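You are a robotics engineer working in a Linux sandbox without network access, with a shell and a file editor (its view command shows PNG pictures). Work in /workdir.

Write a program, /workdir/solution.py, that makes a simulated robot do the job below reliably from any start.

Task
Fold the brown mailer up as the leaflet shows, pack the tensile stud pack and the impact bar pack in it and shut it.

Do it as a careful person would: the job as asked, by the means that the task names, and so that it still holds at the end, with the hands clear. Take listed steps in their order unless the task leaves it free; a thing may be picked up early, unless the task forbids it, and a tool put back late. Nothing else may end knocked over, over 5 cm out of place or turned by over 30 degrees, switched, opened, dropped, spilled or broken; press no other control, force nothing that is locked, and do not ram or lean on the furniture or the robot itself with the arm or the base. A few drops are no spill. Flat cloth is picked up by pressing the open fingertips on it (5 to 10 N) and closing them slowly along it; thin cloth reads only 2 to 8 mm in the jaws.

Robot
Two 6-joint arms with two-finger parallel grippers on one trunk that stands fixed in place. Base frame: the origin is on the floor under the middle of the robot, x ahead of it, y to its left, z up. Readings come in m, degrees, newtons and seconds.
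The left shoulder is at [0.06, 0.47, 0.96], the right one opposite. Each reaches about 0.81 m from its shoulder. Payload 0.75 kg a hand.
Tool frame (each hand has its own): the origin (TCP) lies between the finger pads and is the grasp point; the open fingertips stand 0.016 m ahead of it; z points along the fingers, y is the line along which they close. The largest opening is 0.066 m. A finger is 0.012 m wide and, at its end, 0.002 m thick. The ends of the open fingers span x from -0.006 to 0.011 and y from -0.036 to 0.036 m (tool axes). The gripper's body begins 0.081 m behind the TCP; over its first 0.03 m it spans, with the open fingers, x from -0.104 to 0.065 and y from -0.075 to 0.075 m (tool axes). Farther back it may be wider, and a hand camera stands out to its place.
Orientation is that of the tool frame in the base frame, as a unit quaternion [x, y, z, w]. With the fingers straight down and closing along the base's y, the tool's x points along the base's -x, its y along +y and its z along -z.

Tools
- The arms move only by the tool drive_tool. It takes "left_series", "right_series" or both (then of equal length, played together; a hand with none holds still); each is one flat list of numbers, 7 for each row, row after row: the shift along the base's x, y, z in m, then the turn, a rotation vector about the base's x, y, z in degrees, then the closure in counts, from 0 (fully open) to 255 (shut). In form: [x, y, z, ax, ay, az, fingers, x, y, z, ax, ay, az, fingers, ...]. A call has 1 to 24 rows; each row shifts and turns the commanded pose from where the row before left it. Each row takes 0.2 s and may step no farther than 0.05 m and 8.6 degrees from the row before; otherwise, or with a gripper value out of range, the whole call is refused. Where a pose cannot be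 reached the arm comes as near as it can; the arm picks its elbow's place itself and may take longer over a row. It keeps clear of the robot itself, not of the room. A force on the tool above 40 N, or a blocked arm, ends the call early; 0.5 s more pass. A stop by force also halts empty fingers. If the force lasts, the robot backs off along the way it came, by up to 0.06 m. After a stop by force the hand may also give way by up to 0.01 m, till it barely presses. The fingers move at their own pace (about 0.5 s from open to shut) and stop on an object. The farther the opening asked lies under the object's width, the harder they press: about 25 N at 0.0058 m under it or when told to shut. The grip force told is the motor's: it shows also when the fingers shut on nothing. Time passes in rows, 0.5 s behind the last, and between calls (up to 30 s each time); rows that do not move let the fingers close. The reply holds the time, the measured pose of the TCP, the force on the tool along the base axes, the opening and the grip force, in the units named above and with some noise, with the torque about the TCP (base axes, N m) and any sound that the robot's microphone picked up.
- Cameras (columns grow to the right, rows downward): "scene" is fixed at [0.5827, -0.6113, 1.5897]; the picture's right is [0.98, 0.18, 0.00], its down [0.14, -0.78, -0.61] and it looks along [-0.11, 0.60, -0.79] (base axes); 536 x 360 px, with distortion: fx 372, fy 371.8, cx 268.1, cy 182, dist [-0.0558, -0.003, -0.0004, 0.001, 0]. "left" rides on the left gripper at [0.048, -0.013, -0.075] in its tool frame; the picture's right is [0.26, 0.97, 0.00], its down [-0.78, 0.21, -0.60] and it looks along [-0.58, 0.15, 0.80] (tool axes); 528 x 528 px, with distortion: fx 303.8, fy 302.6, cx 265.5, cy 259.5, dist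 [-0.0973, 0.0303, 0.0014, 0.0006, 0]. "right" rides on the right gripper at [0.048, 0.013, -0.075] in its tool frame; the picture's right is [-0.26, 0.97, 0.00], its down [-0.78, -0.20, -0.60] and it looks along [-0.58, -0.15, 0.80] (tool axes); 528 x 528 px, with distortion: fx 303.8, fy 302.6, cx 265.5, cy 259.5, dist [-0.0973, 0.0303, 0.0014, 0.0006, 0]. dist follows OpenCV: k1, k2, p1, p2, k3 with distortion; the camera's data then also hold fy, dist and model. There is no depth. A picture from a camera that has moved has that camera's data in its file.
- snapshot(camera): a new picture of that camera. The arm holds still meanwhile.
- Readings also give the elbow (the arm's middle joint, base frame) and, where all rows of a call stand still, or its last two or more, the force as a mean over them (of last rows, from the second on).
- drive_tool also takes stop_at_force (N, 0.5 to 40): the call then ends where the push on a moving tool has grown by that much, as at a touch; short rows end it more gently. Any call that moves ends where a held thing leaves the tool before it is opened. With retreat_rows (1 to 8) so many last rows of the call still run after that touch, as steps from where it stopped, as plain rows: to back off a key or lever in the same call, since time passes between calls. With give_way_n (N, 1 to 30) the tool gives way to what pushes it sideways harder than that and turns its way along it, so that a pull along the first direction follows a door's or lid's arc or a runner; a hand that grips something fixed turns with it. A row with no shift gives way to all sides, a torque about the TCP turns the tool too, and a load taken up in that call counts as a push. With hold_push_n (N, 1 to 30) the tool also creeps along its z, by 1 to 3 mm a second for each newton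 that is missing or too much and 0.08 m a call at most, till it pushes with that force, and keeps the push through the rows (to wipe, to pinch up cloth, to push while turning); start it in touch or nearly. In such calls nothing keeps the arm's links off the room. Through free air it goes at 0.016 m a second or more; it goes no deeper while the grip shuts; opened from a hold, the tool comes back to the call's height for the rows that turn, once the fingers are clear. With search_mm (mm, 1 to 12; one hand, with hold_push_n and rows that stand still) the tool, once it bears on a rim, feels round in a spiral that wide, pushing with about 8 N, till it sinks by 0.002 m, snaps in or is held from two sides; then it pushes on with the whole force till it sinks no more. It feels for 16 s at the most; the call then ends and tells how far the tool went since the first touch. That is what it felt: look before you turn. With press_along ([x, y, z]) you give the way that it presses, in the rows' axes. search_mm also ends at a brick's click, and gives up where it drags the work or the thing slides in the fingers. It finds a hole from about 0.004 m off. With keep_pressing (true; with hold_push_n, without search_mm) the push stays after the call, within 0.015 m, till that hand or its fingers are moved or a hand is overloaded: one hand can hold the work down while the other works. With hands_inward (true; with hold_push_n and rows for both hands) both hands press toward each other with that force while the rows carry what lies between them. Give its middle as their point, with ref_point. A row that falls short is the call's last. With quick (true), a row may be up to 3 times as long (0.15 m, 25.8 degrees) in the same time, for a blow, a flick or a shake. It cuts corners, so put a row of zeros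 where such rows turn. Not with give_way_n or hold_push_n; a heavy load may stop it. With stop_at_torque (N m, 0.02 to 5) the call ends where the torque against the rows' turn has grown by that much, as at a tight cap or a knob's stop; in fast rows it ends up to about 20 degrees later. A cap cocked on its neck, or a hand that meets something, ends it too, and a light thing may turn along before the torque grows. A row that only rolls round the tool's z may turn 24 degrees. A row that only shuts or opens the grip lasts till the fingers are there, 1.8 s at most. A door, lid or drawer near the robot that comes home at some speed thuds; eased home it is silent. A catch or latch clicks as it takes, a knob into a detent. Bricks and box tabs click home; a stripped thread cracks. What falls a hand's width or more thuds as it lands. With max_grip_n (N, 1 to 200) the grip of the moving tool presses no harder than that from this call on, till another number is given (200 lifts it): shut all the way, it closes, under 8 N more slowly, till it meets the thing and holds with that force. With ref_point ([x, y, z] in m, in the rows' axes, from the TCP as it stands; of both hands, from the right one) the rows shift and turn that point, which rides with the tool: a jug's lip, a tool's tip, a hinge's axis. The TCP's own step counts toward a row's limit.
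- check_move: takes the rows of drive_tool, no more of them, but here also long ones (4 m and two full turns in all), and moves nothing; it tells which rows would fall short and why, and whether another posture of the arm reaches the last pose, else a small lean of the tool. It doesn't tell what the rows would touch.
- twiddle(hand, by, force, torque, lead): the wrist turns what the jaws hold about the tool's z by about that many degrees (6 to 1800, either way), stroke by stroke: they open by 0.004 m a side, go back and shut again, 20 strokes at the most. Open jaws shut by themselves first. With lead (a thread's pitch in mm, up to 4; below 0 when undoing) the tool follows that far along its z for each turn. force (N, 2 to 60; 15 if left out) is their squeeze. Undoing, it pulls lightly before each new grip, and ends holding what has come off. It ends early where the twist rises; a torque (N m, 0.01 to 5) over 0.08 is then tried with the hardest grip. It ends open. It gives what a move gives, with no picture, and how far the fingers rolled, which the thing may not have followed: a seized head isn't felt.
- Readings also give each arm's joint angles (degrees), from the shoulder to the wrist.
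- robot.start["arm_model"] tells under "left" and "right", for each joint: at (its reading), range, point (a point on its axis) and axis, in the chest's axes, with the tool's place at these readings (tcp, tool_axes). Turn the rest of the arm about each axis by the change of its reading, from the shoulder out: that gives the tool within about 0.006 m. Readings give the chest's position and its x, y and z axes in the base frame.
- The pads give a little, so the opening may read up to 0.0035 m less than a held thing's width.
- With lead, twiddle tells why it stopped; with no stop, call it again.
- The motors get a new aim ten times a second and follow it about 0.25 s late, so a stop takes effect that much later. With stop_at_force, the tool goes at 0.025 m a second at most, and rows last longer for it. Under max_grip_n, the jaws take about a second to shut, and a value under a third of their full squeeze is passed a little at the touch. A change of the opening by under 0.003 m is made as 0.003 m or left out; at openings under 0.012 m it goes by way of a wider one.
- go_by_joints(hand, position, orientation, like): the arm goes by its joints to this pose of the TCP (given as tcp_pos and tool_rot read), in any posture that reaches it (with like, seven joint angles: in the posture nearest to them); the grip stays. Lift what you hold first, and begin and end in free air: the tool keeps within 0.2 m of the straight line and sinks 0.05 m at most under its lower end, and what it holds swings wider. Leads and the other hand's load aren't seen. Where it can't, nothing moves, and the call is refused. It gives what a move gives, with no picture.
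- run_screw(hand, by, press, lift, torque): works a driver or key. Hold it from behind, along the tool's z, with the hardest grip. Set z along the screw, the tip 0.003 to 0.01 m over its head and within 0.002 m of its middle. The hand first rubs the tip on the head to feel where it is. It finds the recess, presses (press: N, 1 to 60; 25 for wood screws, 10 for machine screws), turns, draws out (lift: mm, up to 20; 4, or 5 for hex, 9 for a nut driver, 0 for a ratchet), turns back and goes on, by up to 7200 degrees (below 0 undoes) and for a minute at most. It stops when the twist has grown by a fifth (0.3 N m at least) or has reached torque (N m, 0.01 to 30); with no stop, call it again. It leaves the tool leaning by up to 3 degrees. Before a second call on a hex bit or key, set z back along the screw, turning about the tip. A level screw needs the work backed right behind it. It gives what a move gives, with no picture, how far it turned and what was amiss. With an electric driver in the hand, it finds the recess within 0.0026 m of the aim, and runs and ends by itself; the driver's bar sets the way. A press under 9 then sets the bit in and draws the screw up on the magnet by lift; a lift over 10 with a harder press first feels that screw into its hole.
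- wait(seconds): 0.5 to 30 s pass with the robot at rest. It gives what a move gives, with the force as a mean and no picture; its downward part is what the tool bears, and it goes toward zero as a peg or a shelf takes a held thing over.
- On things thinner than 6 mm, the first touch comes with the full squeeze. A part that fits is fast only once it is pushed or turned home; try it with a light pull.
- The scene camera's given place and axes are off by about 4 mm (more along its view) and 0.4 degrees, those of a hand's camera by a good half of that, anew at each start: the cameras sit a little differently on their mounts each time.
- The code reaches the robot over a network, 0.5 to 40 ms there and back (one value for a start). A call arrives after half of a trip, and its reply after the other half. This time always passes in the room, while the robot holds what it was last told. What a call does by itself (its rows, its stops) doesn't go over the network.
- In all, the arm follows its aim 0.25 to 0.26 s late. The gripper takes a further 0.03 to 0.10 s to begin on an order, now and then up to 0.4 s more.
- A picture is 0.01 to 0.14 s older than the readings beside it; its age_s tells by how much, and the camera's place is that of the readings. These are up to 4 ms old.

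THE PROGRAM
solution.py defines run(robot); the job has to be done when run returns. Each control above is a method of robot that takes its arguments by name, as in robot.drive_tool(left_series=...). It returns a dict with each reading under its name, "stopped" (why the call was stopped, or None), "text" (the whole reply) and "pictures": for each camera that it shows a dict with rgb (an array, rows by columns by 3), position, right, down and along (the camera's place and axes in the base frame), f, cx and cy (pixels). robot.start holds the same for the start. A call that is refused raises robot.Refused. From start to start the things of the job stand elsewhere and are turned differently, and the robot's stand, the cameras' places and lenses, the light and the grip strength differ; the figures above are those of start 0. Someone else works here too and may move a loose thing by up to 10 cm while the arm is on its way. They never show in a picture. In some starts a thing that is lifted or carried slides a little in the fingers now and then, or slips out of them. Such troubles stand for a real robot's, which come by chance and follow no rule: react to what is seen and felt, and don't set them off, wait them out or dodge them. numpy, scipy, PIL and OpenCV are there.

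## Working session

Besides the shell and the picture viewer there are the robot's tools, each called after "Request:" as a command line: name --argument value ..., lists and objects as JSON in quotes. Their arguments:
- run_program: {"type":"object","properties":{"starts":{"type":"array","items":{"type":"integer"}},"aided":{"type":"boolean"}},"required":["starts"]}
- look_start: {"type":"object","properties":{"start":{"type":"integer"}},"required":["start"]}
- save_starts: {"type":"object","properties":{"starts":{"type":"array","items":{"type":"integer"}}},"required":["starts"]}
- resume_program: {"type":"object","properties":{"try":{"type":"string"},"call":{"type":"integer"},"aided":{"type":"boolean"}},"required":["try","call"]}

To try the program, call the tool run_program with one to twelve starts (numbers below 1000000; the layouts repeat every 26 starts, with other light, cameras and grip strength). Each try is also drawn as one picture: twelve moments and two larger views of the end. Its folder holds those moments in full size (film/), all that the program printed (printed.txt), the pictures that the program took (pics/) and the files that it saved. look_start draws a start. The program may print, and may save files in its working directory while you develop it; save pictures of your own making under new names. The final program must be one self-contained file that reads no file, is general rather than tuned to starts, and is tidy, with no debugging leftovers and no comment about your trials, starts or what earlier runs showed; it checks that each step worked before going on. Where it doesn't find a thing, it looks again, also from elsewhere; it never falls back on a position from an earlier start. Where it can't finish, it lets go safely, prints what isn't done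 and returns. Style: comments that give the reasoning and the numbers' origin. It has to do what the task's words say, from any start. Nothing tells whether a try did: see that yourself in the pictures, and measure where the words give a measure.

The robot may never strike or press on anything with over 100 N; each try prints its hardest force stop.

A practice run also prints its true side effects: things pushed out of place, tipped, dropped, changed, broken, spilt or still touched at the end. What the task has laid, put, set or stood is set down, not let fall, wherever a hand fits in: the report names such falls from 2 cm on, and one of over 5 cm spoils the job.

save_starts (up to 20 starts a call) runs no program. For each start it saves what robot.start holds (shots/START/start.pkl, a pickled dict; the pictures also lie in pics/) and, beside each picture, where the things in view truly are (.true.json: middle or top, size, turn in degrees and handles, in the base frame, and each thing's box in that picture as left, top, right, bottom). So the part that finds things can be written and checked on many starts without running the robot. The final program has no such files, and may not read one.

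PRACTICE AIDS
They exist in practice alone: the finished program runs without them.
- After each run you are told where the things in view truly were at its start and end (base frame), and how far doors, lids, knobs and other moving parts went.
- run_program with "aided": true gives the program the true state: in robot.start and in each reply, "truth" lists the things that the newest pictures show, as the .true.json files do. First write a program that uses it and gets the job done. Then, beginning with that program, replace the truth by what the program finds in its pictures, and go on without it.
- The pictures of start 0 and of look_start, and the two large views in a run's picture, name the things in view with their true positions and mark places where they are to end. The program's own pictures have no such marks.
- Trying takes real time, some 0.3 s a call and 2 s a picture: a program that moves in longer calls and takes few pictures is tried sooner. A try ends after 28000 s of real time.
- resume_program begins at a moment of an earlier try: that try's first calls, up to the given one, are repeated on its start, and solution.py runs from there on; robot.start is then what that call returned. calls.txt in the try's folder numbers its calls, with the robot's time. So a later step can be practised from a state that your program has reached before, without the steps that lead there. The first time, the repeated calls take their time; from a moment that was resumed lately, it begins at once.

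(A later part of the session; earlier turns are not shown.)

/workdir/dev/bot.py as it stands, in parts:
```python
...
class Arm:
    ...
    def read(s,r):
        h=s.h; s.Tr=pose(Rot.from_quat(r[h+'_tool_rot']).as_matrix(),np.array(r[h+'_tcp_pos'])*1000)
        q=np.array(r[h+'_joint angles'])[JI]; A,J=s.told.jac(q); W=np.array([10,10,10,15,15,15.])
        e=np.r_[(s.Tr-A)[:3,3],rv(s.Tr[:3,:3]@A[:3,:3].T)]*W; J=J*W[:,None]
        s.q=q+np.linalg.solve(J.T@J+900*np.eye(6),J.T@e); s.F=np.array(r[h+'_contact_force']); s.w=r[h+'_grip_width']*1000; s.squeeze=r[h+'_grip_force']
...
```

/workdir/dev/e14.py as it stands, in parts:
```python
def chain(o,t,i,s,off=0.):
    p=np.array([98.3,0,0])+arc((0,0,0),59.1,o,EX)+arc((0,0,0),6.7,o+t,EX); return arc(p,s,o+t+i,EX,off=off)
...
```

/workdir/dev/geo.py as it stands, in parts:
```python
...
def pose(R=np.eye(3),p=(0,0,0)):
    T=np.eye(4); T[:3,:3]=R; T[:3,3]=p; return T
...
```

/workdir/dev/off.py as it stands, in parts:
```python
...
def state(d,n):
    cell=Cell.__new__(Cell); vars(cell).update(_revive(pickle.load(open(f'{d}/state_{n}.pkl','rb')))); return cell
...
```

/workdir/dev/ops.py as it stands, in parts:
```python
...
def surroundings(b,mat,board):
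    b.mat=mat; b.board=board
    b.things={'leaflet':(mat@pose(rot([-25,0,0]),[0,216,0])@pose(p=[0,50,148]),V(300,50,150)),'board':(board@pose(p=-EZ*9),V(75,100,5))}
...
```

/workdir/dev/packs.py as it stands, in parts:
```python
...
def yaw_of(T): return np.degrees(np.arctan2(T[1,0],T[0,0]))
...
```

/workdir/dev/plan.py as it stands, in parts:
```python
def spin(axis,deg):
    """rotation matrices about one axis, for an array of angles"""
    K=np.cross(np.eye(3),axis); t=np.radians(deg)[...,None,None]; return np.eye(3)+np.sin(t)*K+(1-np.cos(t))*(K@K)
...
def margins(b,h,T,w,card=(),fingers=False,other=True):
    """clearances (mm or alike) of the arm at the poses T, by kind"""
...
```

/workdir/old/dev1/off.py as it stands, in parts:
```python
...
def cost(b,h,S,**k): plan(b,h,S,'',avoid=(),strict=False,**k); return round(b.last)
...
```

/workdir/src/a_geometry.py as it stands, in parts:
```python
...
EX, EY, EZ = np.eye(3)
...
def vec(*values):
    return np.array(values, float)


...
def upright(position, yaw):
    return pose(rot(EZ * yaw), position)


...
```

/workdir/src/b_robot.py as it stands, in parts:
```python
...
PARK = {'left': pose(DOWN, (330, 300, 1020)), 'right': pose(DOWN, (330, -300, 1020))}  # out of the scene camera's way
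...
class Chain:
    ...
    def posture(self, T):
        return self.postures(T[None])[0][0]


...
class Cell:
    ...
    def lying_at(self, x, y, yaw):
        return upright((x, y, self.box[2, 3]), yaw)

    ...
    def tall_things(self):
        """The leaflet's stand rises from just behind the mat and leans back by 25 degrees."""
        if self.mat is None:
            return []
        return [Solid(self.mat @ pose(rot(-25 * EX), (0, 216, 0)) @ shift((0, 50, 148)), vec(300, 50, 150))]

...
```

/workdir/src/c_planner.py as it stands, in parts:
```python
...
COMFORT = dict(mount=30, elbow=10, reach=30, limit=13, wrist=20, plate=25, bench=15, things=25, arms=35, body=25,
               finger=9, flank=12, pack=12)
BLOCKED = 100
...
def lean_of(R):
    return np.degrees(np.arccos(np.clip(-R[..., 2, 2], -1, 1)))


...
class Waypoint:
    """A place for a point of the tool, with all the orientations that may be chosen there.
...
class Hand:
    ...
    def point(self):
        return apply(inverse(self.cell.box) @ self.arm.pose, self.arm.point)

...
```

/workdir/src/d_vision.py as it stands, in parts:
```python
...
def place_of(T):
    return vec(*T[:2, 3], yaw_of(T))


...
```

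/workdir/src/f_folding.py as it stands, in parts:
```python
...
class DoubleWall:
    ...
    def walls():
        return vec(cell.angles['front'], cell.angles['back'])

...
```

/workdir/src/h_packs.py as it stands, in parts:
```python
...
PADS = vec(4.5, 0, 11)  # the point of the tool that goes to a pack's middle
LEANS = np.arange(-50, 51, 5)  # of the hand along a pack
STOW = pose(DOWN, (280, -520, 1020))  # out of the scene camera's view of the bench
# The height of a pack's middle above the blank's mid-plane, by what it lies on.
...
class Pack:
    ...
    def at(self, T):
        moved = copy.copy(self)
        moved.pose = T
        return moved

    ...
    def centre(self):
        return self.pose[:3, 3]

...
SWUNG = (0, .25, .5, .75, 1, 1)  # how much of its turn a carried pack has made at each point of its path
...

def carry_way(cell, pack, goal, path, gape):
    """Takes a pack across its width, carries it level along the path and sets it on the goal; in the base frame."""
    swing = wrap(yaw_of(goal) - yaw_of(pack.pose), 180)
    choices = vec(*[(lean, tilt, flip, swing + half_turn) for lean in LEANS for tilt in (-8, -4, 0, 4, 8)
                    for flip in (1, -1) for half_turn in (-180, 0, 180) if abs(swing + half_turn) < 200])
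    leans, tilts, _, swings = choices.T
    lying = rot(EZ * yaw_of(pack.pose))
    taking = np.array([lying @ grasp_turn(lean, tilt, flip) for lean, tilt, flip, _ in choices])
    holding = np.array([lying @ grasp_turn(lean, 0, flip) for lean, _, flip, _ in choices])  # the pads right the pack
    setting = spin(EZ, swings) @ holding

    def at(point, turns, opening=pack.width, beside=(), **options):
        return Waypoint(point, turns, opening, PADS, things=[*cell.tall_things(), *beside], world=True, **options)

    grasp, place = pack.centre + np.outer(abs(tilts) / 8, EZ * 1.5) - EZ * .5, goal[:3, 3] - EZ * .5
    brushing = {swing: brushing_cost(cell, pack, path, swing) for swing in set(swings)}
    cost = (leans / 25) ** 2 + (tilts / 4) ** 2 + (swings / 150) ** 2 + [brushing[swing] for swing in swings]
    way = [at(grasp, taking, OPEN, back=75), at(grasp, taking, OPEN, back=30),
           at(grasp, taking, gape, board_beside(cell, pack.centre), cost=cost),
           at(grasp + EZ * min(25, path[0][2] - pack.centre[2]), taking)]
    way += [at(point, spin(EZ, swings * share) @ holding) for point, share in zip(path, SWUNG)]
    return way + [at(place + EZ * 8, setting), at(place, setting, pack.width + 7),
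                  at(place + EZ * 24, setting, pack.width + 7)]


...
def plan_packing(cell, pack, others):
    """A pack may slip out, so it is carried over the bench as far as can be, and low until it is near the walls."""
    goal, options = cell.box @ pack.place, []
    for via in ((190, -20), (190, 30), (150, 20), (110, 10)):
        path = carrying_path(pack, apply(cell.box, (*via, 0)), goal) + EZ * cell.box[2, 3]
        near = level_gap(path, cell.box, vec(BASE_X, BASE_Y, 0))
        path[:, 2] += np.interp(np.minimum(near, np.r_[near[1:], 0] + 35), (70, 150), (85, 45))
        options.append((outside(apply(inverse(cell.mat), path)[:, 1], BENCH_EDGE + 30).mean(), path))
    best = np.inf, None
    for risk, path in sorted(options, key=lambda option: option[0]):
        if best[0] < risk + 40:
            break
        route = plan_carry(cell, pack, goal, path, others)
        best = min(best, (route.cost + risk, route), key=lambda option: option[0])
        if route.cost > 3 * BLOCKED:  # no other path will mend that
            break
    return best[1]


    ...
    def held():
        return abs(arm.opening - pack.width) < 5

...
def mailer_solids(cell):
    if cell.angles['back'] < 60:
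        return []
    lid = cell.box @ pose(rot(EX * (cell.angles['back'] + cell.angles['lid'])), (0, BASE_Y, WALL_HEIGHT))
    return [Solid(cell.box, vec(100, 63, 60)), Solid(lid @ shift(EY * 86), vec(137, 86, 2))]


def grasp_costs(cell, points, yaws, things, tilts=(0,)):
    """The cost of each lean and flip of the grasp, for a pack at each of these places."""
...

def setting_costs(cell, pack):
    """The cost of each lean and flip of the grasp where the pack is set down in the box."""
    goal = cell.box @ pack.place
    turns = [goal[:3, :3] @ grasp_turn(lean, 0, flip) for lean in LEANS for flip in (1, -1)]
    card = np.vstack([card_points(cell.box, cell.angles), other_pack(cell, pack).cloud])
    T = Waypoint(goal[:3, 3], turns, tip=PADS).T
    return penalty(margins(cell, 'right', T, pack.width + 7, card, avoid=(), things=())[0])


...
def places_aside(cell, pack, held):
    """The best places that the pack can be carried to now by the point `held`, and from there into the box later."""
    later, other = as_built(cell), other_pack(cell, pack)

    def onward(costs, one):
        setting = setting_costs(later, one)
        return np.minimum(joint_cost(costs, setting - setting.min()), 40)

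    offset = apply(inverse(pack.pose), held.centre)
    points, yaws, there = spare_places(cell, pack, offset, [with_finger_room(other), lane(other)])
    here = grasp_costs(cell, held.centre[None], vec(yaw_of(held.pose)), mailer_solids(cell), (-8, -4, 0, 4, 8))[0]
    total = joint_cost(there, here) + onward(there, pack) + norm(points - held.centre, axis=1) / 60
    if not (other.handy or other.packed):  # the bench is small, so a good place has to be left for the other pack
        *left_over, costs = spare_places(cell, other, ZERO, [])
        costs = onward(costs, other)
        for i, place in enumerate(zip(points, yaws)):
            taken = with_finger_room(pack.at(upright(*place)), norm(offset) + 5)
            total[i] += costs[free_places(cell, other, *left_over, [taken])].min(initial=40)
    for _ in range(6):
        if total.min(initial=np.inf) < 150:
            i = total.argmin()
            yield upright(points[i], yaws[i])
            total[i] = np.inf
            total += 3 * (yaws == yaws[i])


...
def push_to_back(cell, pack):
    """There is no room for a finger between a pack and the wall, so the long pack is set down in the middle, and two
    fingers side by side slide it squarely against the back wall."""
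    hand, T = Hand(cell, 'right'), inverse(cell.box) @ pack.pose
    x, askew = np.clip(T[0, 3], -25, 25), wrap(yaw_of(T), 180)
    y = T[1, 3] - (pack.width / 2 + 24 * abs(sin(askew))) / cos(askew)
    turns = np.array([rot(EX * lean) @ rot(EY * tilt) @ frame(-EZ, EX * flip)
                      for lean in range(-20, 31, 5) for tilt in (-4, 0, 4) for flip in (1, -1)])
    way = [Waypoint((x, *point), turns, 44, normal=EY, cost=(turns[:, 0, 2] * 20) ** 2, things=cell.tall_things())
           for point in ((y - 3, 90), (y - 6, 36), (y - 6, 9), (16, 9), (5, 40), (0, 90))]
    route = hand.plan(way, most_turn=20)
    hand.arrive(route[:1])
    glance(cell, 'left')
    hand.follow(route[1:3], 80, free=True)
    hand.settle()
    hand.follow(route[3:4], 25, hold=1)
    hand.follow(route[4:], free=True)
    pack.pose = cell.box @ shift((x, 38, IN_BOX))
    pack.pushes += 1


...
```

```bash
cd /workdir && cat > /tmp/rp3.py <<'E'
exec(open('/workdir/dev/off.py').read())
c=state('/workdir/runs/116_start206',809)
a=c.arms['left']; a.q=a.q_goal=a.chain.posture(PARK['left'])-a.offset; a.closure=0
ten,imp=c.packs
print(place_of(c.box),ten.centre,yaw_of(ten.pose),imp.centre)
def show(c,r,extra):
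    print('cost',round(r.cost),'idx',r[0].index)
    for s in r:
        w=s.waypoint; near,card=w.surroundings(c,extra)
        f,q,_=margins(c,'right',s.pose[None],**near,**card)
        print('  ',s.point.round(),'lean',round(float(lean_of(s.R))),'own',round(w.cost[s.index],1),{k:round(float(v[0])) for k,v in f.items() if v[0]<COMFORT[k]}, q[0].round())
r=plan_packing(c,ten,[imp]); show(c,r,[imp.cloud])
for p in [(378,51,-85),(365,51,-85),(365,60,-85),(365,60,-80),(355,60,-88),(382,70,-88),(353.5,64.8,-78)]:
    c.box=c.lying_at(*p); r=plan_packing(c,ten,[imp]); print(p,round(r.cost))
show(c,r,[imp.cloud])
E
OMP_NUM_THREADS=1 python /tmp/rp3.py
```

```text
[381.53070628  54.33321251 -88.29626483] [ 575.93819388 -125.00719899  757.17264715] 179.83333902268802 [ 590.2030422  -230.03357326  747.12051575]
cost 595 idx 267
   [ 557. -130.  830.] lean 16 own 0.0 {'body': 21} [36. 48. 58. -6. 59. 39.]
   [ 568. -127.  786.] lean 16 own 0.0 {'body': 19} [35. 54. 55. -7. 57. 39.]
   [ 576. -125.  757.] lean 16 own 139.4 {'reach': 25, 'limit': 10, 'body': 19} [35. 58. 51. -7. 56. 39.]
   [ 576. -125.  782.] lean 16 own 0.0 {'reach': 24, 'limit': 13, 'body': 18} [35. 56. 51. -6. 58. 39.]
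   [ 540. -111.  805.] lean 15 own 0.0 {'finger': 6, 'body': -1} [ 40.  51.  56. -11.  61.  44.]
   [503. -97. 822.] lean 15 own 0.0 {'finger': -15, 'body': 4} [41. 43. 68. -6. 55. 21.]
   [467. -83. 827.] lean 15 own 0.0 {'finger': 1, 'body': -11} [43. 39. 75.  1. 51. -3.]
   [431. -69. 827.] lean 15 own 0.0 {'finger': 2, 'body': 8} [ 45.  37.  79.   8.  50. -28.]
   [395. -55. 827.] lean 15 own 0.0 {'body': 14} [ 47.  36.  81.  13.  53. -52.]
   [377.  54. 827.] lean 15 own 0.0 {'reach': 21, 'body': 22} [ 56.  52.  49.  10.  66. -39.]
   [377.  54. 760.] lean 15 own 0.0 {'reach': 26, 'limit': 11, 'body': 4} [ 56.  58.  52.  10.  58. -40.]
   [377.  54. 752.] lean 15 own 0.0 {'reach': 26, 'limit': 10, 'finger': 5, 'body': 4} [ 56.  59.  52.  10.  57. -40.]
   [377.  54. 776.] lean 15 own 0.0 {'reach': 26, 'limit': 12, 'body': 9} [ 56.  56.  52.  10.  60. -40.]
(378, 51, -85) 481
(365, 51, -85) 499
(365, 60, -85) 489
(365, 60, -80) 446
(355, 60, -88) 602
(382, 70, -88) 503
(353.5, 64.8, -78) 35
cost 35 idx 267
   [ 557. -130.  830.] lean 16 own 0.0 {} [36. 48. 58. -6. 59. 39.]
   [ 568. -127.  786.] lean 16 own 0.0 {} [35. 54. 55. -7. 57. 39.]
   [ 576. -125.  757.] lean 16 own 1.8 {'reach': 25, 'limit': 10} [35. 58. 51. -7. 56. 39.]
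   [ 576. -125.  782.] lean 16 own 0.0 {'reach': 24, 'limit': 13} [35. 56. 51. -6. 58. 39.]
   [ 545. -123.  787.] lean 15 own 0.0 {'body': 14} [ 38.  52.  59. -11.  58.  43.]
   [ 515. -121.  797.] lean 15 own 0.0 {'body': 2} [38. 44. 72. -4. 49. 15.]
   [ 484. -119.  806.] lean 15 own 0.0 {'body': 21} [ 38.  39.  80.   4.  47. -15.]
   [ 453. -117.  812.] lean 15 own 0.0 {} [ 38.  36.  84.  12.  49. -45.]
   [ 422. -115.  827.] lean 15 own 0.0 {} [ 39.  34.  85.  16.  55. -71.]
   [349.  64. 827.] lean 15 own 0.0 {'reach': 23, 'body': 22} [ 58.  52.  50.  11.  67. -47.]
   [349.  64. 760.] lean 15 own 0.0 {'reach': 27, 'limit': 11, 'body': 4} [ 58.  58.  53.  12.  59. -49.]
   [349.  64. 752.] lean 15 own 0.0 {'reach': 27, 'limit': 10, 'finger': 5, 'body': 4} [ 58.  58.  53.  12.  58. -49.]
   [349.  64. 776.] lean 15 own 0.0 {'reach': 27, 'limit': 13, 'body': 9} [ 58.  56.  53.  12.  61. -49.]
```

```bash
cd /workdir && python - <<'E'
p='src/h_packs.py'; s=open(p).read()
s=s.replace('''    """A pack may slip out, so it is carried over the bench as far as can be, and low until it is near the walls."""
    goal, options = cell.box @ pack.place, []
    for via in ((190, -20), (190, 30), (150, 20), (110, 10)):
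''','''    """A pack may slip out, so it is carried over the bench as far as can be, and low until it is near the walls.
    The way leads round the lid's right wing, by a point beside the mailer."""
    goal, options = cell.box @ pack.place, []
    for via in ((190, -20), (190, 30), (150, 20), (110, 10), (250, 50)):
''')
s=s.replace('''        if route.cost > 3 * BLOCKED:  # no other path will mend that
            break
''','''        if route.cost > 3 * BLOCKED and cost_of_taking(cell, pack, ()).min() > BLOCKED:  # no other path will mend that
            break
''')
s=s.replace('''def setting_costs(cell, pack):''','''def cost_of_taking(cell, pack, things):
    return grasp_costs(cell, pack.centre[None], vec(yaw_of(pack.pose)), things, TILTS)[0]


def setting_costs(cell, pack):''')
s=s.replace('''    here = grasp_costs(cell, held.centre[None], vec(yaw_of(held.pose)), mailer_solids(cell), (-8, -4, 0, 4, 8))[0]
''','''    here = cost_of_taking(cell, held, mailer_solids(cell))
''')
s=s.replace('''LEANS = np.arange(-50, 51, 5)  # of the hand along a pack
''','''LEANS, TILTS = np.arange(-50, 51, 5), (-8, -4, 0, 4, 8)  # of the hand, along a pack and across it
''')
s=s.replace("for lean in LEANS for tilt in (-8, -4, 0, 4, 8)\n","for lean in LEANS for tilt in TILTS\n")
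open(p,'w').write(s)
E
time OMP_NUM_THREADS=1 python /tmp/rp3.py; grep -n "^move\|  see\|=====\|FAILED" runs/116_start203/log.txt | cut -c1-170; ls runs/116_start203/*.pkl
```

```text
[381.53070628  54.33321251 -88.29626483] [ 575.93819388 -125.00719899  757.17264715] 179.83333902268802 [ 590.2030422  -230.03357326  747.12051575]
cost 40 idx 267
   [ 557. -130.  830.] lean 16 own 0.0 {'body': 21} [36. 48. 58. -6. 59. 39.]
   [ 568. -127.  786.] lean 16 own 0.0 {'body': 19} [35. 54. 55. -7. 57. 39.]
   [ 576. -125.  757.] lean 16 own 1.7 {'reach': 25, 'limit': 10, 'body': 19} [35. 58. 51. -7. 56. 39.]
   [ 576. -125.  782.] lean 16 own 0.0 {'reach': 24, 'limit': 13, 'body': 18} [35. 56. 51. -6. 58. 39.]
   [ 549. -139.  792.] lean 15 own 0.0 {'body': 9} [ 37.  50.  62. -11.  57.  42.]
   [ 521. -153.  795.] lean 15 own 0.0 {'body': 3} [35. 42. 77. -4. 47. 15.]
   [ 494. -166.  796.] lean 15 own 0.0 {} [ 34.  36.  87.   5.  42. -15.]
   [ 466. -180.  792.] lean 15 own 0.0 {'body': 20} [ 32.  33.  93.  13.  42. -46.]
   [ 439. -194.  827.] lean 15 own 0.0 {} [ 30.  27.  96.  17.  50. -72.]
   [377.  54. 827.] lean 15 own 0.0 {'reach': 21, 'body': 22} [ 56.  52.  49.  10.  66. -39.]
   [377.  54. 760.] lean 15 own 0.0 {'reach': 26, 'limit': 11, 'body': 4} [ 56.  58.  52.  10.  58. -40.]
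   [377.  54. 752.] lean 15 own 0.0 {'reach': 26, 'limit': 10, 'finger': 5, 'body': 4} [ 56.  59.  52.  10.  57. -40.]
   [377.  54. 776.] lean 15 own 0.0 {'reach': 26, 'limit': 12, 'body': 9} [ 56.  56.  52.  10.  60. -40.]
(378, 51, -85) 36
(365, 51, -85) 30
(365, 60, -85) 27
(365, 60, -80) 28
(355, 60, -88) 26
(382, 70, -88) 53
(353.5, 64.8, -78) 35
cost 35 idx 267
   [ 557. -130.  830.] lean 16 own 0.0 {} [36. 48. 58. -6. 59. 39.]
   [ 568. -127.  786.] lean 16 own 0.0 {} [35. 54. 55. -7. 57. 39.]
   [ 576. -125.  757.] lean 16 own 1.8 {'reach': 25, 'limit': 10} [35. 58. 51. -7. 56. 39.]
   [ 576. -125.  782.] lean 16 own 0.0 {'reach': 24, 'limit': 13} [35. 56. 51. -6. 58. 39.]
   [ 545. -123.  787.] lean 15 own 0.0 {'body': 14} [ 38.  52.  59. -11.  58.  43.]
   [ 515. -121.  797.] lean 15 own 0.0 {'body': 2} [38. 44. 72. -4. 49. 15.]
   [ 484. -119.  806.] lean 15 own 0.0 {'body': 21} [ 38.  39.  80.   4.  47. -15.]
   [ 453. -117.  812.] lean 15 own 0.0 {} [ 38.  36.  84.  12.  49. -45.]
   [ 422. -115.  827.] lean 15 own 0.0 {} [ 39.  34.  85.  16.  55. -71.]
   [349.  64. 827.] lean 15 own 0.0 {'reach': 23, 'body': 22} [ 58.  52.  50.  11.  67. -47.]
   [349.  64. 760.] lean 15 own 0.0 {'reach': 27, 'limit': 11, 'body': 4} [ 58.  58.  53.  12.  59. -49.]
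   [349.  64. 752.] lean 15 own 0.0 {'reach': 27, 'limit': 10, 'finger': 5, 'body': 4} [ 58.  58.  53.  12.  58. -49.]
   [349.  64. 776.] lean 15 own 0.0 {'reach': 27, 'limit': 13, 'body': 9} [ 58.  56.  53.  12.  61. -49.]
35:  see ten [ 670. -166.  757.] 38 in box [377. 145.  15.] mat [439. -49.  16.] board [ 641. -129.   38.] None
37:  see imp [611. -90. 757.] 38 in box [282. 129.  15.] mat [344. -36.  16.] board [ 641. -129.   38.] None
46:===== bring the impact bar pack within reach call 85 t 169
50:  see imp [611. -90. 757.] 38 in box [281. 129.  15.] mat [344. -36.  16.] board [ 639. -128.   38.] None
53:  see ten [ 670. -166.  757.] 38 in box [376. 146.  15.] mat [439. -49.  16.] board [ 640. -128.   37.] None
54:move aside imp 4 [ 530. -200.  747.] 80
74:  see imp [ 532. -200.  747.] 80 in box [341.   8.   5.] mat [ 365. -170.    6.] board [ 640. -128.   37.] None
75:move in imp 10 [362.  19. 752.] 5
78:===== bring the tensile stud pack within reach call 119 t 220
82:  see ten [ 670. -167.  757.] 38 in box [377. 145.  15.] mat [440. -50.  16.] board [ 639. -130.   38.] None
84:  see imp [ 532. -199.  747.] 80 in box [341.   8.   5.] mat [ 365. -170.    7.] board [ 637. -129.   38.] None
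85:move aside ten 12 [ 605. -290.  747.] 140
104:  see ten [ 606. -289.  747.] -40 in box [455.  32.   5.] mat [ 480. -181.    6.] board [ 637. -129.   38.] None
105:move in ten 35 [373.  51. 752.] -85
147:===== loosen the front wall call 192 t 332
180:===== raise the back wall call 224 t 379
260:===== raise the front wall call 304 t 523
308:===== fold the right ears in call 354 t 651
349:===== fold the left ears in call 396 t 759
392:===== roll the right wall in call 440 t 886
477:===== roll the left wall in call 523 t 1016
556:===== pack the tensile stud pack call 602 t 1162
562:  see ten [ 606. -289.  747.] -40 in box [338. 198.   5.] mat [ 480. -181.    6.] board [ 638. -132.   37.] None
564:  see imp [ 532. -199.  747.] 80 in box [244. 130.   5.] mat [ 365. -170.    6.] board [ 638. -130.   38.] None
565:move aside imp 1 [ 530. -200.  747.] 0
586:  see ten [ 606. -289.  747.] -40 in box [338. 198.   5.] mat [ 480. -181.    6.] board [ 638. -130.   38.] None
588:  see imp [ 529. -199.  747.] 0 in box [244. 127.   5.] mat [ 362. -172.    6.] board [ 638. -130.   38.] None
589:move aside ten 5 [ 605. -290.  747.] 160
610:  see ten [ 609. -289.  747.] -20 in box [339. 201.   5.] mat [ 483. -179.    6.] board [ 638. -130.   38.] None
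611:move aside ten 2 [ 605. -290.  747.] 160
636:  see ten [ 605. -290.  747.] -20 in box [340. 197.   5.] mat [ 480. -183.    6.] board [ 638. -130.   38.] None
637:move in ten 190 [380.  35. 752.] -86
663:  see ten [380.  36. 752.] -86 in box [-1. -5. 10.] mat [  91. -110.   11.] board [ 638. -130.   38.] None
673:  see ten [420.  40. 752.] -85 in box [-3. 35. 10.] mat [117. -79.  11.] board [ 638. -130.   38.] None
677:===== pack the impact bar pack call 731 t 1331
683:  see imp [ 529. -199.  747.] 0 in box [244. 125.   5.] mat [ 362. -172.    6.] board [ 638. -130.   38.] None
684:move in imp 25 [370.   4. 752.] 4
706:  see imp [367.   4. 752.] 4 in box [ 29. -22.  10.] mat [ 104. -142.   11.] board [ 638. -130.   38.] None
710:===== fold the wings in call 764 t 1364
754:===== tuck the flap in call 808 t 1476
801:===== shut the lid call 858 t 1586
runs/116_start203/state_119.pkl
runs/116_start203/state_149.pkl
runs/116_start203/state_224.pkl
runs/116_start203/state_304.pkl
runs/116_start203/state_336.pkl
runs/116_start203/state_396.pkl
runs/116_start203/state_440.pkl
runs/116_start203/state_523.pkl
runs/116_start203/state_580.pkl
runs/116_start203/state_731.pkl
runs/116_start203/state_764.pkl
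runs/116_start203/state_808.pkl
runs/116_start203/state_85.pkl
runs/116_start203/state_858.pkl
real	0m7.748s
user	0m6.654s
sys	0m1.039s
```

```bash
cd /workdir && cat > /tmp/rp4.py <<'E'
exec(open('/workdir/dev/off.py').read())
c=state('/workdir/runs/116_start203',580)
a=c.arms['left']; a.q=a.q_goal=a.chain.posture(PARK['left'])-a.offset; a.closure=0
ten,imp=c.packs
c.box=c.lying_at(385,35.4,-86)
print(place_of(c.box),ten.centre,yaw_of(ten.pose),imp.centre)
def show(c,r,extra):
    print('cost',round(r.cost),'idx',r[0].index)
    for s in r:
        w=s.waypoint; near,card=w.surroundings(c,extra)
        f,q,_=margins(c,'right',s.pose[None],**near,**card)
        print('  ',s.point.round(),'lean',round(float(lean_of(s.R))),'own',round(w.cost[s.index],1),{k:round(float(v[0])) for k,v in f.items() if v[0]<COMFORT[k]}, q[0].round())
r=plan_packing(c,ten,[imp]); show(c,r,[imp.cloud])
ten.pose=upright((605,-290,747),-20); imp.pose=upright((529,-199,747),0)
r=plan_packing(c,ten,[imp]); show(c,r,[imp.cloud])
E
OMP_NUM_THREADS=1 python /tmp/rp4.py; grep -n "  look" runs/116_start203/log.txt | sed -n '20,32p' | cut -c1-150
```

```text
[385.   35.4 -86. ] [ 606.21364334 -288.74640116  746.80976785] -39.76489709205461 [ 531.81465934 -199.1846422   747.00230651]
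cost 180 idx 193
   [ 598. -289.  822.] lean 6 own 0.0 {} [19. 47. 59. -3. 67. 60.]
   [ 603. -289.  777.] lean 6 own 0.0 {} [19. 52. 59. -3. 63. 60.]
   [ 606. -289.  747.] lean 6 own 2.2 {'things': 9} [19. 56. 58. -3. 60. 60.]
   [ 606. -289.  772.] lean 6 own 0.0 {} [19. 53. 58. -3. 63. 60.]
   [ 575. -273.  787.] lean 5 own 0.0 {} [22. 50. 62. -5. 66. 64.]
   [ 545. -257.  787.] lean 5 own 0.0 {} [25. 44. 73. -3. 59. 32.]
   [ 514. -242.  787.] lean 5 own 0.0 {} [27. 40. 81. -0. 54. -0.]
   [ 483. -226.  787.] lean 5 own 0.0 {} [ 29.  37.  87.   3.  52. -33.]
   [ 452. -211.  827.] lean 5 own 0.0 {} [ 32.  31.  89.   5.  58. -64.]
   [380.  35. 827.] lean 5 own 0.0 {'reach': 0, 'limit': 10, 'body': 13} [ 57.  60.  35.   3.  82. -37.]
   [380.  35. 759.] lean 5 own 0.0 {'reach': 6, 'limit': 5, 'body': 1} [ 57.  64.  39.   3.  73. -38.]
   [380.  35. 751.] lean 5 own 0.0 {'reach': 6, 'limit': 5, 'finger': 6, 'body': -2} [ 57.  65.  39.   3.  72. -38.]
   [380.  35. 775.] lean 5 own 0.0 {'reach': 5, 'limit': 7, 'body': 2} [ 57.  63.  38.   3.  75. -38.]
cost 177 idx 193
   [ 597. -293.  822.] lean 6 own 0.0 {} [18. 47. 60. -0. 66. 38.]
   [ 602. -291.  777.] lean 6 own 0.0 {} [18. 52. 60. -0. 62. 38.]
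   [ 605. -290.  747.] lean 6 own 2.0 {'things': 15} [18. 55. 59. -0. 59. 38.]
   [ 605. -290.  772.] lean 6 own 0.0 {} [18. 53. 59. -0. 62. 38.]
   [ 574. -274.  787.] lean 5 own 0.0 {} [22. 48. 64. -4. 63. 44.]
   [ 544. -258.  787.] lean 5 own 0.0 {} [24. 43. 74. -2. 58. 17.]
   [ 513. -242.  787.] lean 5 own 0.0 {} [ 27.  40.  81.   1.  54. -11.]
   [ 483. -226.  787.] lean 5 own 0.0 {} [ 29.  37.  87.   4.  52. -38.]
   [ 452. -211.  827.] lean 5 own 0.0 {} [ 32.  31.  89.   5.  58. -64.]
   [380.  35. 827.] lean 5 own 0.0 {'reach': 0, 'limit': 10, 'body': 13} [ 57.  60.  35.   3.  82. -37.]
   [380.  35. 759.] lean 5 own 0.0 {'reach': 6, 'limit': 5, 'body': 1} [ 57.  64.  39.   3.  73. -38.]
   [380.  35. 751.] lean 5 own 0.0 {'reach': 6, 'limit': 5, 'finger': 6, 'body': -2} [ 57.  65.  39.   3.  72. -38.]
   [380.  35. 775.] lean 5 own 0.0 {'reach': 5, 'limit': 7, 'body': 2} [ 57.  63.  38.   3.  75. -38.]
474:  look 523 box [379.8  36.9 -84.8] front=88 back=90 lid=-13 lfe=94 lbe=96 rfe=81 rbe=88 row=89 rwt=81 riw=99
501:  look 548 box [379.8  37.2 -84.8] front=88 back=90 lid=-12 lfe=93 lbe=96 liw=18 rfe=90 rbe=90 row=89 rwt=81 riw=99
511:  look 558 box [380.2  36.4 -85. ] front=88 back=90 lid=-13 lfe=93 lbe=95 low=41 liw=21 rfe=90 rbe=90 row=89 rwt=81 riw=99
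533:  look 580 box [390.4  13.5 -85.4] front=90 back=89 lid=-12 lfe=93 lbe=95 low=89 lwt=80 liw=98 rfe=90 rbe=90 row=89 rwt=81 riw=99
555:  look 602 box [385.3  34.8 -85.9] front=90 back=89 lid=-12 lfe=90 lbe=90 low=89 lwt=80 liw=98 rfe=90 rbe=90 row=89 rwt=81 riw=99
560:  look 606 box [385.2  35.  -86.1] front=90 back=89 lid=-12 lfe=90 lbe=90 low=89 lwt=80 liw=98 rfe=90 rbe=90 row=89 rwt=81 riw=99
681:  look 735 box [386.5  35.  -85.9] front=90 back=89 lid=-13 lfe=90 lbe=90 low=89 lwt=80 liw=98 rfe=90 rbe=90 row=89 rwt=81 riw=99
715:  look 770 box [386.5  34.8 -85.8] front=90 back=89 lid=-13 lfe=90 lbe=90 low=89 lwt=80 liw=98 rfe=90 rbe=90 row=89 rwt=81 riw=99
749:  look 808 box [388.8  34.2 -86.9] front=90 back=91 lid=49 lfe=90 lbe=90 low=89 lwt=80 liw=98 lw=86 rfe=90 rbe=90 row=89 rwt=81 riw=99 rw=86
773:  look 829 box [389.6  32.8 -86.5] front=90 back=91 lid=50 tuck=49 lfe=90 lbe=90 low=89 lwt=80 liw=98 lw=86 rfe=90 rbe=90 row=89 rwt=81 riw=99 rw=
798:  look 858 box [378.5  31.3 -84.8] front=91 back=91 lid=79 tuck=94 lfe=90 lbe=90 low=89 lwt=80 liw=98 lw=86 rfe=90 rbe=90 row=89 rwt=81 riw=99 rw=
813:  look 873 box [378.7  31.1 -84.7] front=89 back=90 lid=92 tuck=89 lfe=90 lbe=90 low=89 lwt=80 liw=98 lw=86 rfe=90 rbe=90 row=89 rwt=81 riw=99 rw=
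```

```bash
cd /workdir && for d in runs/11[356]_*; do awk -v d=$d '/===== pack the tensile/{f=1} f&&/  look/&&!p{match($0,/box \[[^]]*\]/); b=substr($0,RSTART,RLENGTH); match($0,/back=[-0-9]+ lid=[-0-9]+/); printf "%s %s %s", d, b, substr($0,RSTART,RLENGTH); p=1} f&&/^move/{printf " | %s %s %s", $2,$3,$4} END{print ""}' $d/log.txt; done
```

```text
runs/113_start178 box [373.1  67.5 -84. ] back=87 lid=-17 | in ten 39 | in imp 11
runs/113_start179 box [379.9  68.5 -86.4] back=85 lid=-15 | in ten 25 | in imp 10
runs/113_start180 box [366.3  42.7 -85.6] back=87 lid=-16 | in ten 67 | aside imp 3 | in imp 11
runs/113_start181 box [385.8  51.9 -86. ] back=87 lid=-19 | in ten 24 | nudge imp 194 | nudge imp 192 | nudge imp 193 | nudge imp 192
runs/113_start182 box [381.3  39.4 -85.7] back=88 lid=-24 | in ten 19 | in imp 6
runs/113_start183 box [373.6  66.1 -89. ] back=87 lid=-17 | in ten 29 | in imp 6
runs/113_start184 box [366.5  68.7 -85.5] back=88 lid=-18 | in ten 27 | in imp 10
runs/113_start185 box [366.8  67.2 -84.3] back=88 lid=-18 | in ten 35 | in imp 12

runs/113_start187 box [363.4  56.6 -86.2] back=87 lid=-18 | in ten 22 | in imp 7
runs/113_start188 box [366.6  56.2 -85.3] back=88 lid=-20 | in ten 26 | in imp 8
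runs/113_start189 box [370.7  55.8 -85.9] back=87 lid=-18 | in ten 28 | in imp 7
runs/115_start190 box [390.5  39.6 -85.1] back=88 lid=-21 | in ten 22 | in imp 6
runs/115_start191 box [386.1  33.2 -86.2] back=88 lid=-15 | in ten 32 | in imp 20
runs/115_start192 box [373.1  46.5 -85.5] back=87 lid=-14 | in ten 32 | in imp 4
runs/115_start193 box [369.   64.  -85.9] back=87 lid=-14 | aside ten 0 | in ten 34 | in imp 25
runs/115_start194 box [369.6  56.8 -85.4] back=88 lid=-19 | in ten 23 | in imp 7
runs/115_start195 box [362.2  64.5 -89.5] back=87 lid=-18 | in ten 25 | in imp 14
runs/115_start196 box [378.1  63.6 -85.3] back=87 lid=-16 | in ten 45 | in imp 8
runs/115_start197 box [395.7  29.5 -85.6] back=88 lid=-17 | in ten 23 | in imp 10
runs/115_start198 box [369.9  54.2 -86.4] back=88 lid=-21 | in ten 29 | in ten 38 | in imp 6
runs/115_start199 box [379.1  66.1 -86.3] back=88 lid=-21 | in ten 34 | in imp 8

runs/115_start201 box [370.5  40.4 -86.3] back=88 lid=-20 | in ten 19 | in imp 7
runs/116_start202 box [375.9  71.8 -89.8] back=87 lid=-15 | in ten 36 | in imp 12
runs/116_start203 box [385.2  35.  -86.1] back=89 lid=-12 | aside imp 1 | aside ten 5 | aside ten 2 | in ten 190 | in imp 25
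runs/116_start204 box [377.9  64.4 -85.6] back=88 lid=-15 | in ten 41 | in imp 11
runs/116_start205 box [367.9  41.5 -85.6] back=88 lid=-16 | in ten 30 | in imp 7 | in imp 3
runs/116_start206 box [381.9  53.9 -88.3] back=88 lid=-19 | in ten 597 | in ten 594 | in ten 36 | in imp 21
runs/116_start207 box [378.8  74.9 -87.3] back=86 lid=-15 | in ten 62 | in imp 21
runs/116_start211 box [371.   69.2 -86.8] back=87 lid=-16 | in ten 38 | in imp 16
runs/116_start212 box [377.   33.4 -86.4] back=88 lid=-16 | in ten 29 | in imp 16
runs/116_start213 box [372.5  55.8 -86.3] back=87 lid=-18 | in ten 23 | in imp 32
runs/116_start224 box [364.6  50.6 -85.7] back=88 lid=-18 | in ten 26 | aside imp 1 | in imp 11
runs/116_start226 box [353.3  63.4 -85.7] back=88 lid=-32 | in ten 16 | in imp 3
```

```bash
cd /workdir && python - <<'E'
p='src/h_packs.py'; s=open(p).read()
s=s.replace('''def carry_way(cell, pack, goal, path, gape):''','''def lid_giving_way(cell):
    """A lid that leans back less than the usual 20 degrees yields to a gripper that works in the box."""
    lid = cell.angles['lid']
    return dict(lid=np.clip(70 - cell.angles['back'], lid - 10, lid))


def carry_way(cell, pack, goal, path, gape):''')
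s=s.replace('''    way += [at(point, spin(EZ, swings * share) @ holding) for point, share in zip(path, SWUNG)]
    return way + [at(place + EZ * 8, setting), at(place, setting, pack.width + 7),
                  at(place + EZ * 24, setting, pack.width + 7)]
''','''    way += [at(point, spin(EZ, swings * share) @ holding) for point, share in zip(path[:-1], SWUNG)]
    return way + [at(point, setting, pack.width + wider, angles=lid_giving_way(cell))
                  for point, wider in ((path[-1], 0), (place + EZ * 8, 0), (place, 7), (place + EZ * 24, 7))]
''')
s=s.replace('''    way = [Waypoint((x, *point), turns, 44, normal=EY, cost=(turns[:, 0, 2] * 20) ** 2, things=cell.tall_things())
''','''    way = [Waypoint((x, *point), turns, 44, normal=EY, cost=(turns[:, 0, 2] * 20) ** 2, things=cell.tall_things(),
                    angles=lid_giving_way(cell))
''')
open(p,'w').write(s)
E
cat >> /tmp/rp4.py <<'E'
for lid in (-12,-8,-4,0):
    c.angles['lid']=lid; print(lid, round(plan_packing(c,ten,[imp]).cost), round(plan_packing(c,imp,[]).cost))
E
OMP_NUM_THREADS=1 python /tmp/rp4.py | tail -18; cat src/i_closing.py
```

```text
cost 28 idx 149
   [ 587. -283.  819.] lean 15 own 0.0 {} [ 23.  42.  71. -12.  56.  49.]
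   [ 598. -287.  775.] lean 15 own 0.0 {} [ 22.  48.  69. -13.  53.  49.]
   [ 605. -290.  746.] lean 15 own 0.9 {'things': 13} [ 22.  52.  67. -13.  50.  49.]
   [ 605. -290.  772.] lean 15 own 0.0 {} [ 22.  50.  67. -13.  53.  48.]
   [ 570. -262.  787.] lean 15 own 0.0 {} [ 26.  44.  74. -14.  52.  54.]
   [ 534. -235.  787.] lean 15 own 0.0 {} [28. 38. 85. -8. 42. 25.]
   [ 499. -207.  787.] lean 15 own 0.0 {} [30. 35. 91.  3. 39. -8.]
   [ 464. -180.  801.] lean 15 own 0.0 {'body': 17} [ 33.  32.  93.  12.  42. -41.]
   [ 428. -152.  827.] lean 15 own 0.0 {} [ 36.  30.  91.  16.  52. -67.]
   [380.  35. 827.] lean 15 own 0.0 {'reach': 30, 'body': 19} [ 55.  50.  54.  10.  64. -43.]
   [380.  35. 759.] lean 15 own 0.0 {'body': 3} [ 55.  56.  56.  11.  56. -45.]
   [380.  35. 751.] lean 15 own 0.0 {'limit': 13, 'finger': 4, 'body': 3} [ 55.  57.  56.  11.  56. -45.]
   [380.  35. 775.] lean 15 own 0.0 {'body': 8} [ 55.  54.  56.  11.  58. -44.]
-12 28 34
-8 31 38
-4 185 40
0 294 1
# ----------------------------------------------------------------------------------------------------------------------
# Leaflet, steps 6 and 7: the wings and the tuck flap go in, and the lid is shut
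# ----------------------------------------------------------------------------------------------------------------------

def wing_way(cell, side, lid):
    """A hand takes a wing, sets the lid upright by it, bends it in and leads it down inside the side wall."""
    wing = cell.angles[side.wing]
    grasps = [((side.sign * (87 + out), LID_Y + up), (-side.sign * sin(g), -cos(g)),
               ((g - 12) / 15) ** 2 + ((out - 32) / 5) ** 2)
              for out, up in ((28, 83), (33, 81), (38, 79)) for g in range(0, 50, 5)]
    angles = ((lid, wing), ((lid - 2) / 2, wing), (-2, wing), (-2, 15), (-2, 30), (-1, 45), (0, 60), (0, 75), (2, 93),
              (14, 93), (26, 92), (38, 91), (48, 91))
    states = [({'lid': a, **dict.fromkeys(WINGS, b)}, None) for a, b in angles]
    away = (0, ZERO), (28, ZERO), (32, side.out * 35 + EZ * 10), (32, side.out * 45 + EZ * 60)
    return pinch_way(cell, side.wing, grasps, states, away)


def lid_way(cell, x, height, angles, force=3):
    """Shut fingers push the lid through these angles, `height` from its crease."""
    def at(angle, gap=0, **options):
        point, normal = outer_face(cell.angles_with({'lid': angle}), 'lid', x, LID_Y + height, gap)
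        return Waypoint(point, normal=normal, angles={'lid': angle}, force=normal * force * (gap == 0),
                        cost=(1 - ANY_TURN[:, :, 2] @ normal) * 6, **options)

    return [at(angles[0], 12, back=50), at(angles[0], 12)] + [at(angle, touch=('lid', 'tuck')) for angle in angles]


def set_lid(hand, route, first, springs_to):
    """Pushes the lid down along the route from its station `first` on, lets the crease set, and backs off."""
    hand.follow(route[first:], 40, hold=2)
    hand.cell.wait(25)
    hand.cell.angles['lid'] = springs_to
    hand.follow(route[-2:0:-1], loaded=False)
    hand.leave()


def fold_wings(cell):
    """The wings spring back, so both go in together, and one is still held while the lid is pushed down on them."""
    def let_go(hand, side):
        hand.release()
        clear = hand.aim - hand.R[:, 2] * 30
        hand.move(*[hand.pose_at(clear + side.out * out + EZ * up) for out, up in ((0, 0), (35, 10), (45, 70))],
                  speed=60, free=True)

    look(cell)
    left, right = Hand(cell, 'left'), Hand(cell, 'right')
    routes = {'left': left.plan(wing_way(cell, LEFT, cell.angles['lid']), rigid=True, avoid=()),
              'right': right.plan(wing_way(cell, RIGHT, -2), rigid=True, avoid=())}
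    close_in(left, routes['left'], 'right')
    left.follow(routes['left'][3:6], 40)
    cell.angles['lid'] = -2
    right.arrive(routes['right'][:3])
    right.pinch()
    cell.move({hand: [Goal(station.pose) for station in route[6:16]] for hand, route in routes.items()}, 40, 25)
    cell.angles.update(dict.fromkeys(WINGS, 90), lid=46)
    cell.wait(10)
    let_go(left, LEFT)
    route = left.plan(lid_way(cell, -10, 75, (47, 54, 61, 68)))
    left.arrive(route[:2])
    left.follow(route[2:3], 25, hold=2)
    let_go(right, RIGHT)
    set_lid(left, route, 3, 52)
    look(cell, {'lid': (-10, 75), 'tuck': (-14, 14), **dict.fromkeys(WINGS, (0, 96, 4))})


def lower_lid(cell):
    hand = Hand(cell, 'left')
    route = hand.plan(lid_way(cell, -10, 75, np.linspace(cell.angles['lid'], 72, 4)))
    hand.arrive(route[:2])
    glance(cell, 'right')
    set_lid(hand, route, 2, 50)
    look(cell, dict(lid=(20, 75), tuck=(-14, 14)))


def backstop_way():
    """Shut fingers stand behind the back wall; it is their flank that touches its upper edge."""
    turns, height = turns_within(46), 40
    corners, edges = turns @ TIP_CORNERS.T, turns @ FINGER_EDGES.T
    rise = WALL_HEIGHT - height - corners[:, 2]
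    ahead = (corners[:, 1] + np.minimum(0, edges[:, 1] * rise / np.maximum(edges[:, 2], .2))).min(1)
    points = vec(-5, BASE_Y + SKIN, height) - np.outer(ahead, EY)
    return [Waypoint(points + offset, turns, cost=((ahead + 10) / 5) ** 2, touch=touch)
            for offset, touch in (((0, 14, 60), ()), ((0, 12, 0), ()), ((0, -2.5, 0), ('back', 'lid')))]


def crease_tuck_way(cell):
    """The right hand takes the tuck flap from the side and bends it square. A low lid is raised for that."""
    lid, tuck = cell.angles['lid'], cell.angles['tuck']
    raised, after = (lid, lid) if lid < 56 else (36, 50)
    grasps = [((67, TUCK_Y + out), (-cos(g), -sin(g)), ((out - 27) / 5) ** 2 + (g / 20) ** 2)
              for out in (23, 27, 31) for g in range(-15, 36, 5)]
    angles = [*np.linspace((lid, tuck), (raised, 92), 7), ((raised + min(lid, 50)) / 2, 74), (after, 56)]
    away = (0, ZERO), (28, ZERO), (45, EZ * 10), (45, vec(0, -10, 60))
    return pinch_way(cell, 'tuck', grasps, [(dict(lid=a, tuck=b), None) for a, b in angles], away, opening=22)


def corner_way(cell):
    """Open jaws lie across the lid's front crease: one finger bends the tuck flap in while the other lowers the lid.
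    The flap passes inside the front wall only if it is bent beyond 103 degrees when the lid is at about 63."""
    lid, tuck, opening = cell.angles['lid'], cell.angles['tuck'], 42
    choices = [(lean, flip) for lean in range(0, 41, 5) for flip in (1, -1)]

    def at(lid_now, tuck_now, lid_gap, tuck_gap=0, back=0):
        angles = dict(lid=lid_now, tuck=tuck_now)
        on_tuck, bending = outer_face(cell.angles_with(angles), 'tuck', 0, TUCK_Y + 28, tuck_gap)
        on_lid, lowering = outer_face(cell.angles_with(angles), 'lid', 0, TUCK_Y, lid_gap)
        drop, rearward = (on_tuck - on_lid) @ lowering, np.cross(EX, lowering)
        across = (np.sqrt(opening ** 2 - drop ** 2) * rearward * np.sign(rearward[1]) - drop * lowering) / opening
        along = np.cross(EX, across)
        along *= np.sign(along @ lowering)
        turns = [frame(along * cos(lean) - EX * sin(lean), across * flip) for lean, flip in choices]
        tips = [(9.5 * (R[:, 0] @ along > 0) if lean else TIP[0], -flip * opening / 2, TIP[2])
                for R, (lean, flip) in zip(turns, choices)]
        force = (bending * np.interp(tuck_now - tuck, (0, 45), (0, 4))
                 + lowering * np.interp(lid_now - lid, (3, 15), (0, 3)))
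        return Waypoint(on_tuck, turns, opening, tips, cost=[(lean / 25) ** 2 for lean, _ in choices], angles=angles,
                        ignore=('lid', 'tuck'), back=back, force=force)

    way = [at(lid, tuck, 10, 8, 50), at(lid, tuck, 10, 8), at(lid, tuck + 10, 8), at(lid + 1, (tuck + 104) / 2 + 5, 6),
           at(lid + 2, 104, 4), at(lid + 2, 118, 2)]
    lowering = (58, 119), (62, 119), (66, 117), (70, 112), (73, 108), (74, 105)
    return way + [at(max(lid_now, lid + 3), tuck_now, 0) for lid_now, tuck_now in lowering]


def tuck_in(cell):
    """The left hand keeps the mailer from sliding away while the right one bends the flap and leads it in."""
    left, right = Hand(cell, 'left'), Hand(cell, 'right')
    ahead, creasing = copy.copy(cell), []
    if cell.angles['tuck'] < 35 or cell.angles['lid'] >= 56:
        creasing = right.plan(crease_tuck_way(cell), rigid=True, avoid=())
        ahead.angles = cell.angles_with(creasing[-1].angles)
    later = Hand(ahead, 'right').plan(corner_way(ahead), rigid=True, avoid=())
    stop = left.plan(backstop_way(), rigid=True, avoid=right.room_for(creasing + later))
    left.arrive(stop[:2])
    glance(cell, 'right')
    left.follow(stop[2:], 20, hold=1)
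    cell.holder = 'left', 0
    if creasing:
        right.arrive(creasing[:3])
        right.pinch()
        right.follow(creasing[4:10])
        cell.wait(10)
        right.follow(creasing[10:12])
        right.release()
        cell.angles = ahead.angles
        right.follow(creasing[13:], 60, free=True)
        left.follow(stop[1:2], free=True)
        look(cell, dict(lid=(30, 70), tuck=(0, 80)), ['right'])
        left.follow(stop[2:], 20, hold=1)
    route = right.plan(corner_way(cell), rigid=True)
    right.arrive(route[:2])
    box, seat, load = cell.box, left.point[1], ZERO
    for station in route[2:]:
        cell.box = box
        cell.box = box @ shift(EY * max(left.point[1] - seat, 0))  # the mailer slides as far as the backstop gives
        load = right.trace([station], 10, 30, load)
    cell.wait(10)
    # The lower finger lets the flap spring against the inside of the front wall, and goes down outside that wall
    # while the upper one takes the lid on: from there the flap can't get out again.
    clear = right.aim + (0, -18, 1)
    right.move(Goal(right.pose_at(clear), -EZ * 3), Goal(right.pose_at(clear + (0, -2, -18)), -EZ * 4),
               speed=25, hold=1)
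    cell.wait(15)
    cell.angles.update(lid=80, tuck=95)
    right.leave()
    left.leave()
    look(cell, dict(lid=(40, 94), tuck=(20, 116, 3)))


def press_lid_home(cell):
    hand = Hand(cell, 'left')
    route = hand.plan(lid_way(cell, 0, 95, np.linspace(cell.angles['lid'], 91, 3), 4))
    hand.arrive(route[:2])
    glance(cell, 'right')
    hand.follow(route[2:], 25, hold=2)
    hand.to(hand.point, -EZ * 8, hold=3)
    cell.wait(25)
    cell.angles.update(lid=91, tuck=89)
    cell.lid_pressed = True
    hand.leave()
    look(cell, dict(lid=(60, 96, 1)))
```

```bash
cd /workdir && cat >> /tmp/rp4.py <<'E'
for lid in (-4,0):
    c.angles['lid']=lid; show(c,plan_packing(c,imp,[]),[])
E
OMP_NUM_THREADS=1 python /tmp/rp4.py | tail -28; grep -n "def card_points" -A14 src/a_geometry.py
```

```text
cost 40 idx 381
   [ 542. -204.  821.] lean 11 own 0.0 {'reach': 17} [  26.   54.   47.    8.   86. -155.]
   [ 534. -201.  777.] lean 11 own 0.0 {'reach': 26} [  27.   56.   52.    8.   79. -156.]
   [ 529. -199.  747.] lean 11 own 3.3 {'limit': 11, 'things': 24} [  27.   58.   54.    8.   75. -156.]
   [ 529. -199.  772.] lean 11 own 0.0 {'reach': 30} [  27.   55.   54.    8.   78. -155.]
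   [ 506. -182.  795.] lean 10 own 0.0 {'body': 22} [  31.   52.   56.    5.   81. -150.]
   [ 484. -165.  807.] lean 10 own 0.0 {'body': 9} [  33.   45.   68.   10.   70. -107.]
   [ 461. -147.  817.] lean 10 own 0.0 {'body': 5} [ 36.  37.  80.  10.  58. -61.]
   [ 438. -130.  827.] lean 10 own 0.0 {'body': 7} [42. 33. 85.  1. 52. -7.]
   [ 415. -113.  827.] lean 10 own 0.0 {'body': 18} [48. 34. 84. -9. 55. 48.]
   [368.   4. 827.] lean 10 own 0.0 {'body': 18} [60. 47. 59. -9. 68. 59.]
   [368.   4. 759.] lean 10 own 0.0 {'body': 6} [ 60.  53.  62. -10.  60.  60.]
   [368.   4. 751.] lean 10 own 0.0 {'finger': 7, 'body': 3} [ 60.  54.  62. -10.  59.  60.]
   [368.   4. 775.] lean 10 own 0.0 {'body': 10} [60. 51. 61. -9. 62. 60.]
cost 1 idx 286
   [ 522. -199.  821.] lean 5 own 0.0 {'body': 24} [  32.   41.   72.   -3.   63. -147.]
   [ 526. -199.  776.] lean 5 own 0.0 {'body': 24} [  32.   45.   73.   -3.   58. -147.]
   [ 529. -199.  746.] lean 5 own 0.0 {'things': 25} [  31.   49.   72.   -3.   55. -147.]
   [ 529. -199.  772.] lean 5 own 0.0 {} [  31.   46.   72.   -3.   57. -147.]
   [ 514. -201.  787.] lean 5 own 0.0 {} [  32.   42.   77.   -3.   57. -146.]
   [ 498. -204.  787.] lean 5 own 0.0 {} [  33.   40.   82.   -3.   54. -146.]
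   [ 483. -206.  787.] lean 5 own 0.0 {} [  34.   37.   86.   -4.   52. -146.]
   [ 468. -208.  787.] lean 5 own 0.0 {} [  34.   35.   90.   -4.   50. -147.]
   [ 452. -211.  827.] lean 5 own 0.0 {} [  35.   29.   93.   -3.   54. -147.]
   [368.   4. 827.] lean 5 own 0.0 {} [  59.   48.   57.   -4.   72. -124.]
   [368.   4. 759.] lean 5 own 0.0 {} [  59.   54.   59.   -5.   64. -123.]
   [368.   4. 751.] lean 5 own 0.0 {'finger': 6, 'body': 24} [  59.   55.   59.   -5.   63. -123.]
   [368.   4. 775.] lean 5 own 0.0 {} [  59.   52.   59.   -5.   66. -123.]
289:def card_points(box, angles, names=CREASES):
290-    """Points on those parts of these panels that stand off the bench and so can be in a hand's way."""
291-    T = panel_poses(angles)
292-    points = np.vstack([np.zeros((0, 3))] + [apply(T[name], PANEL_POINTS[name]) for name in names])
293-    return apply(box, points[points[:, 2] > 4])
294-
295-
```

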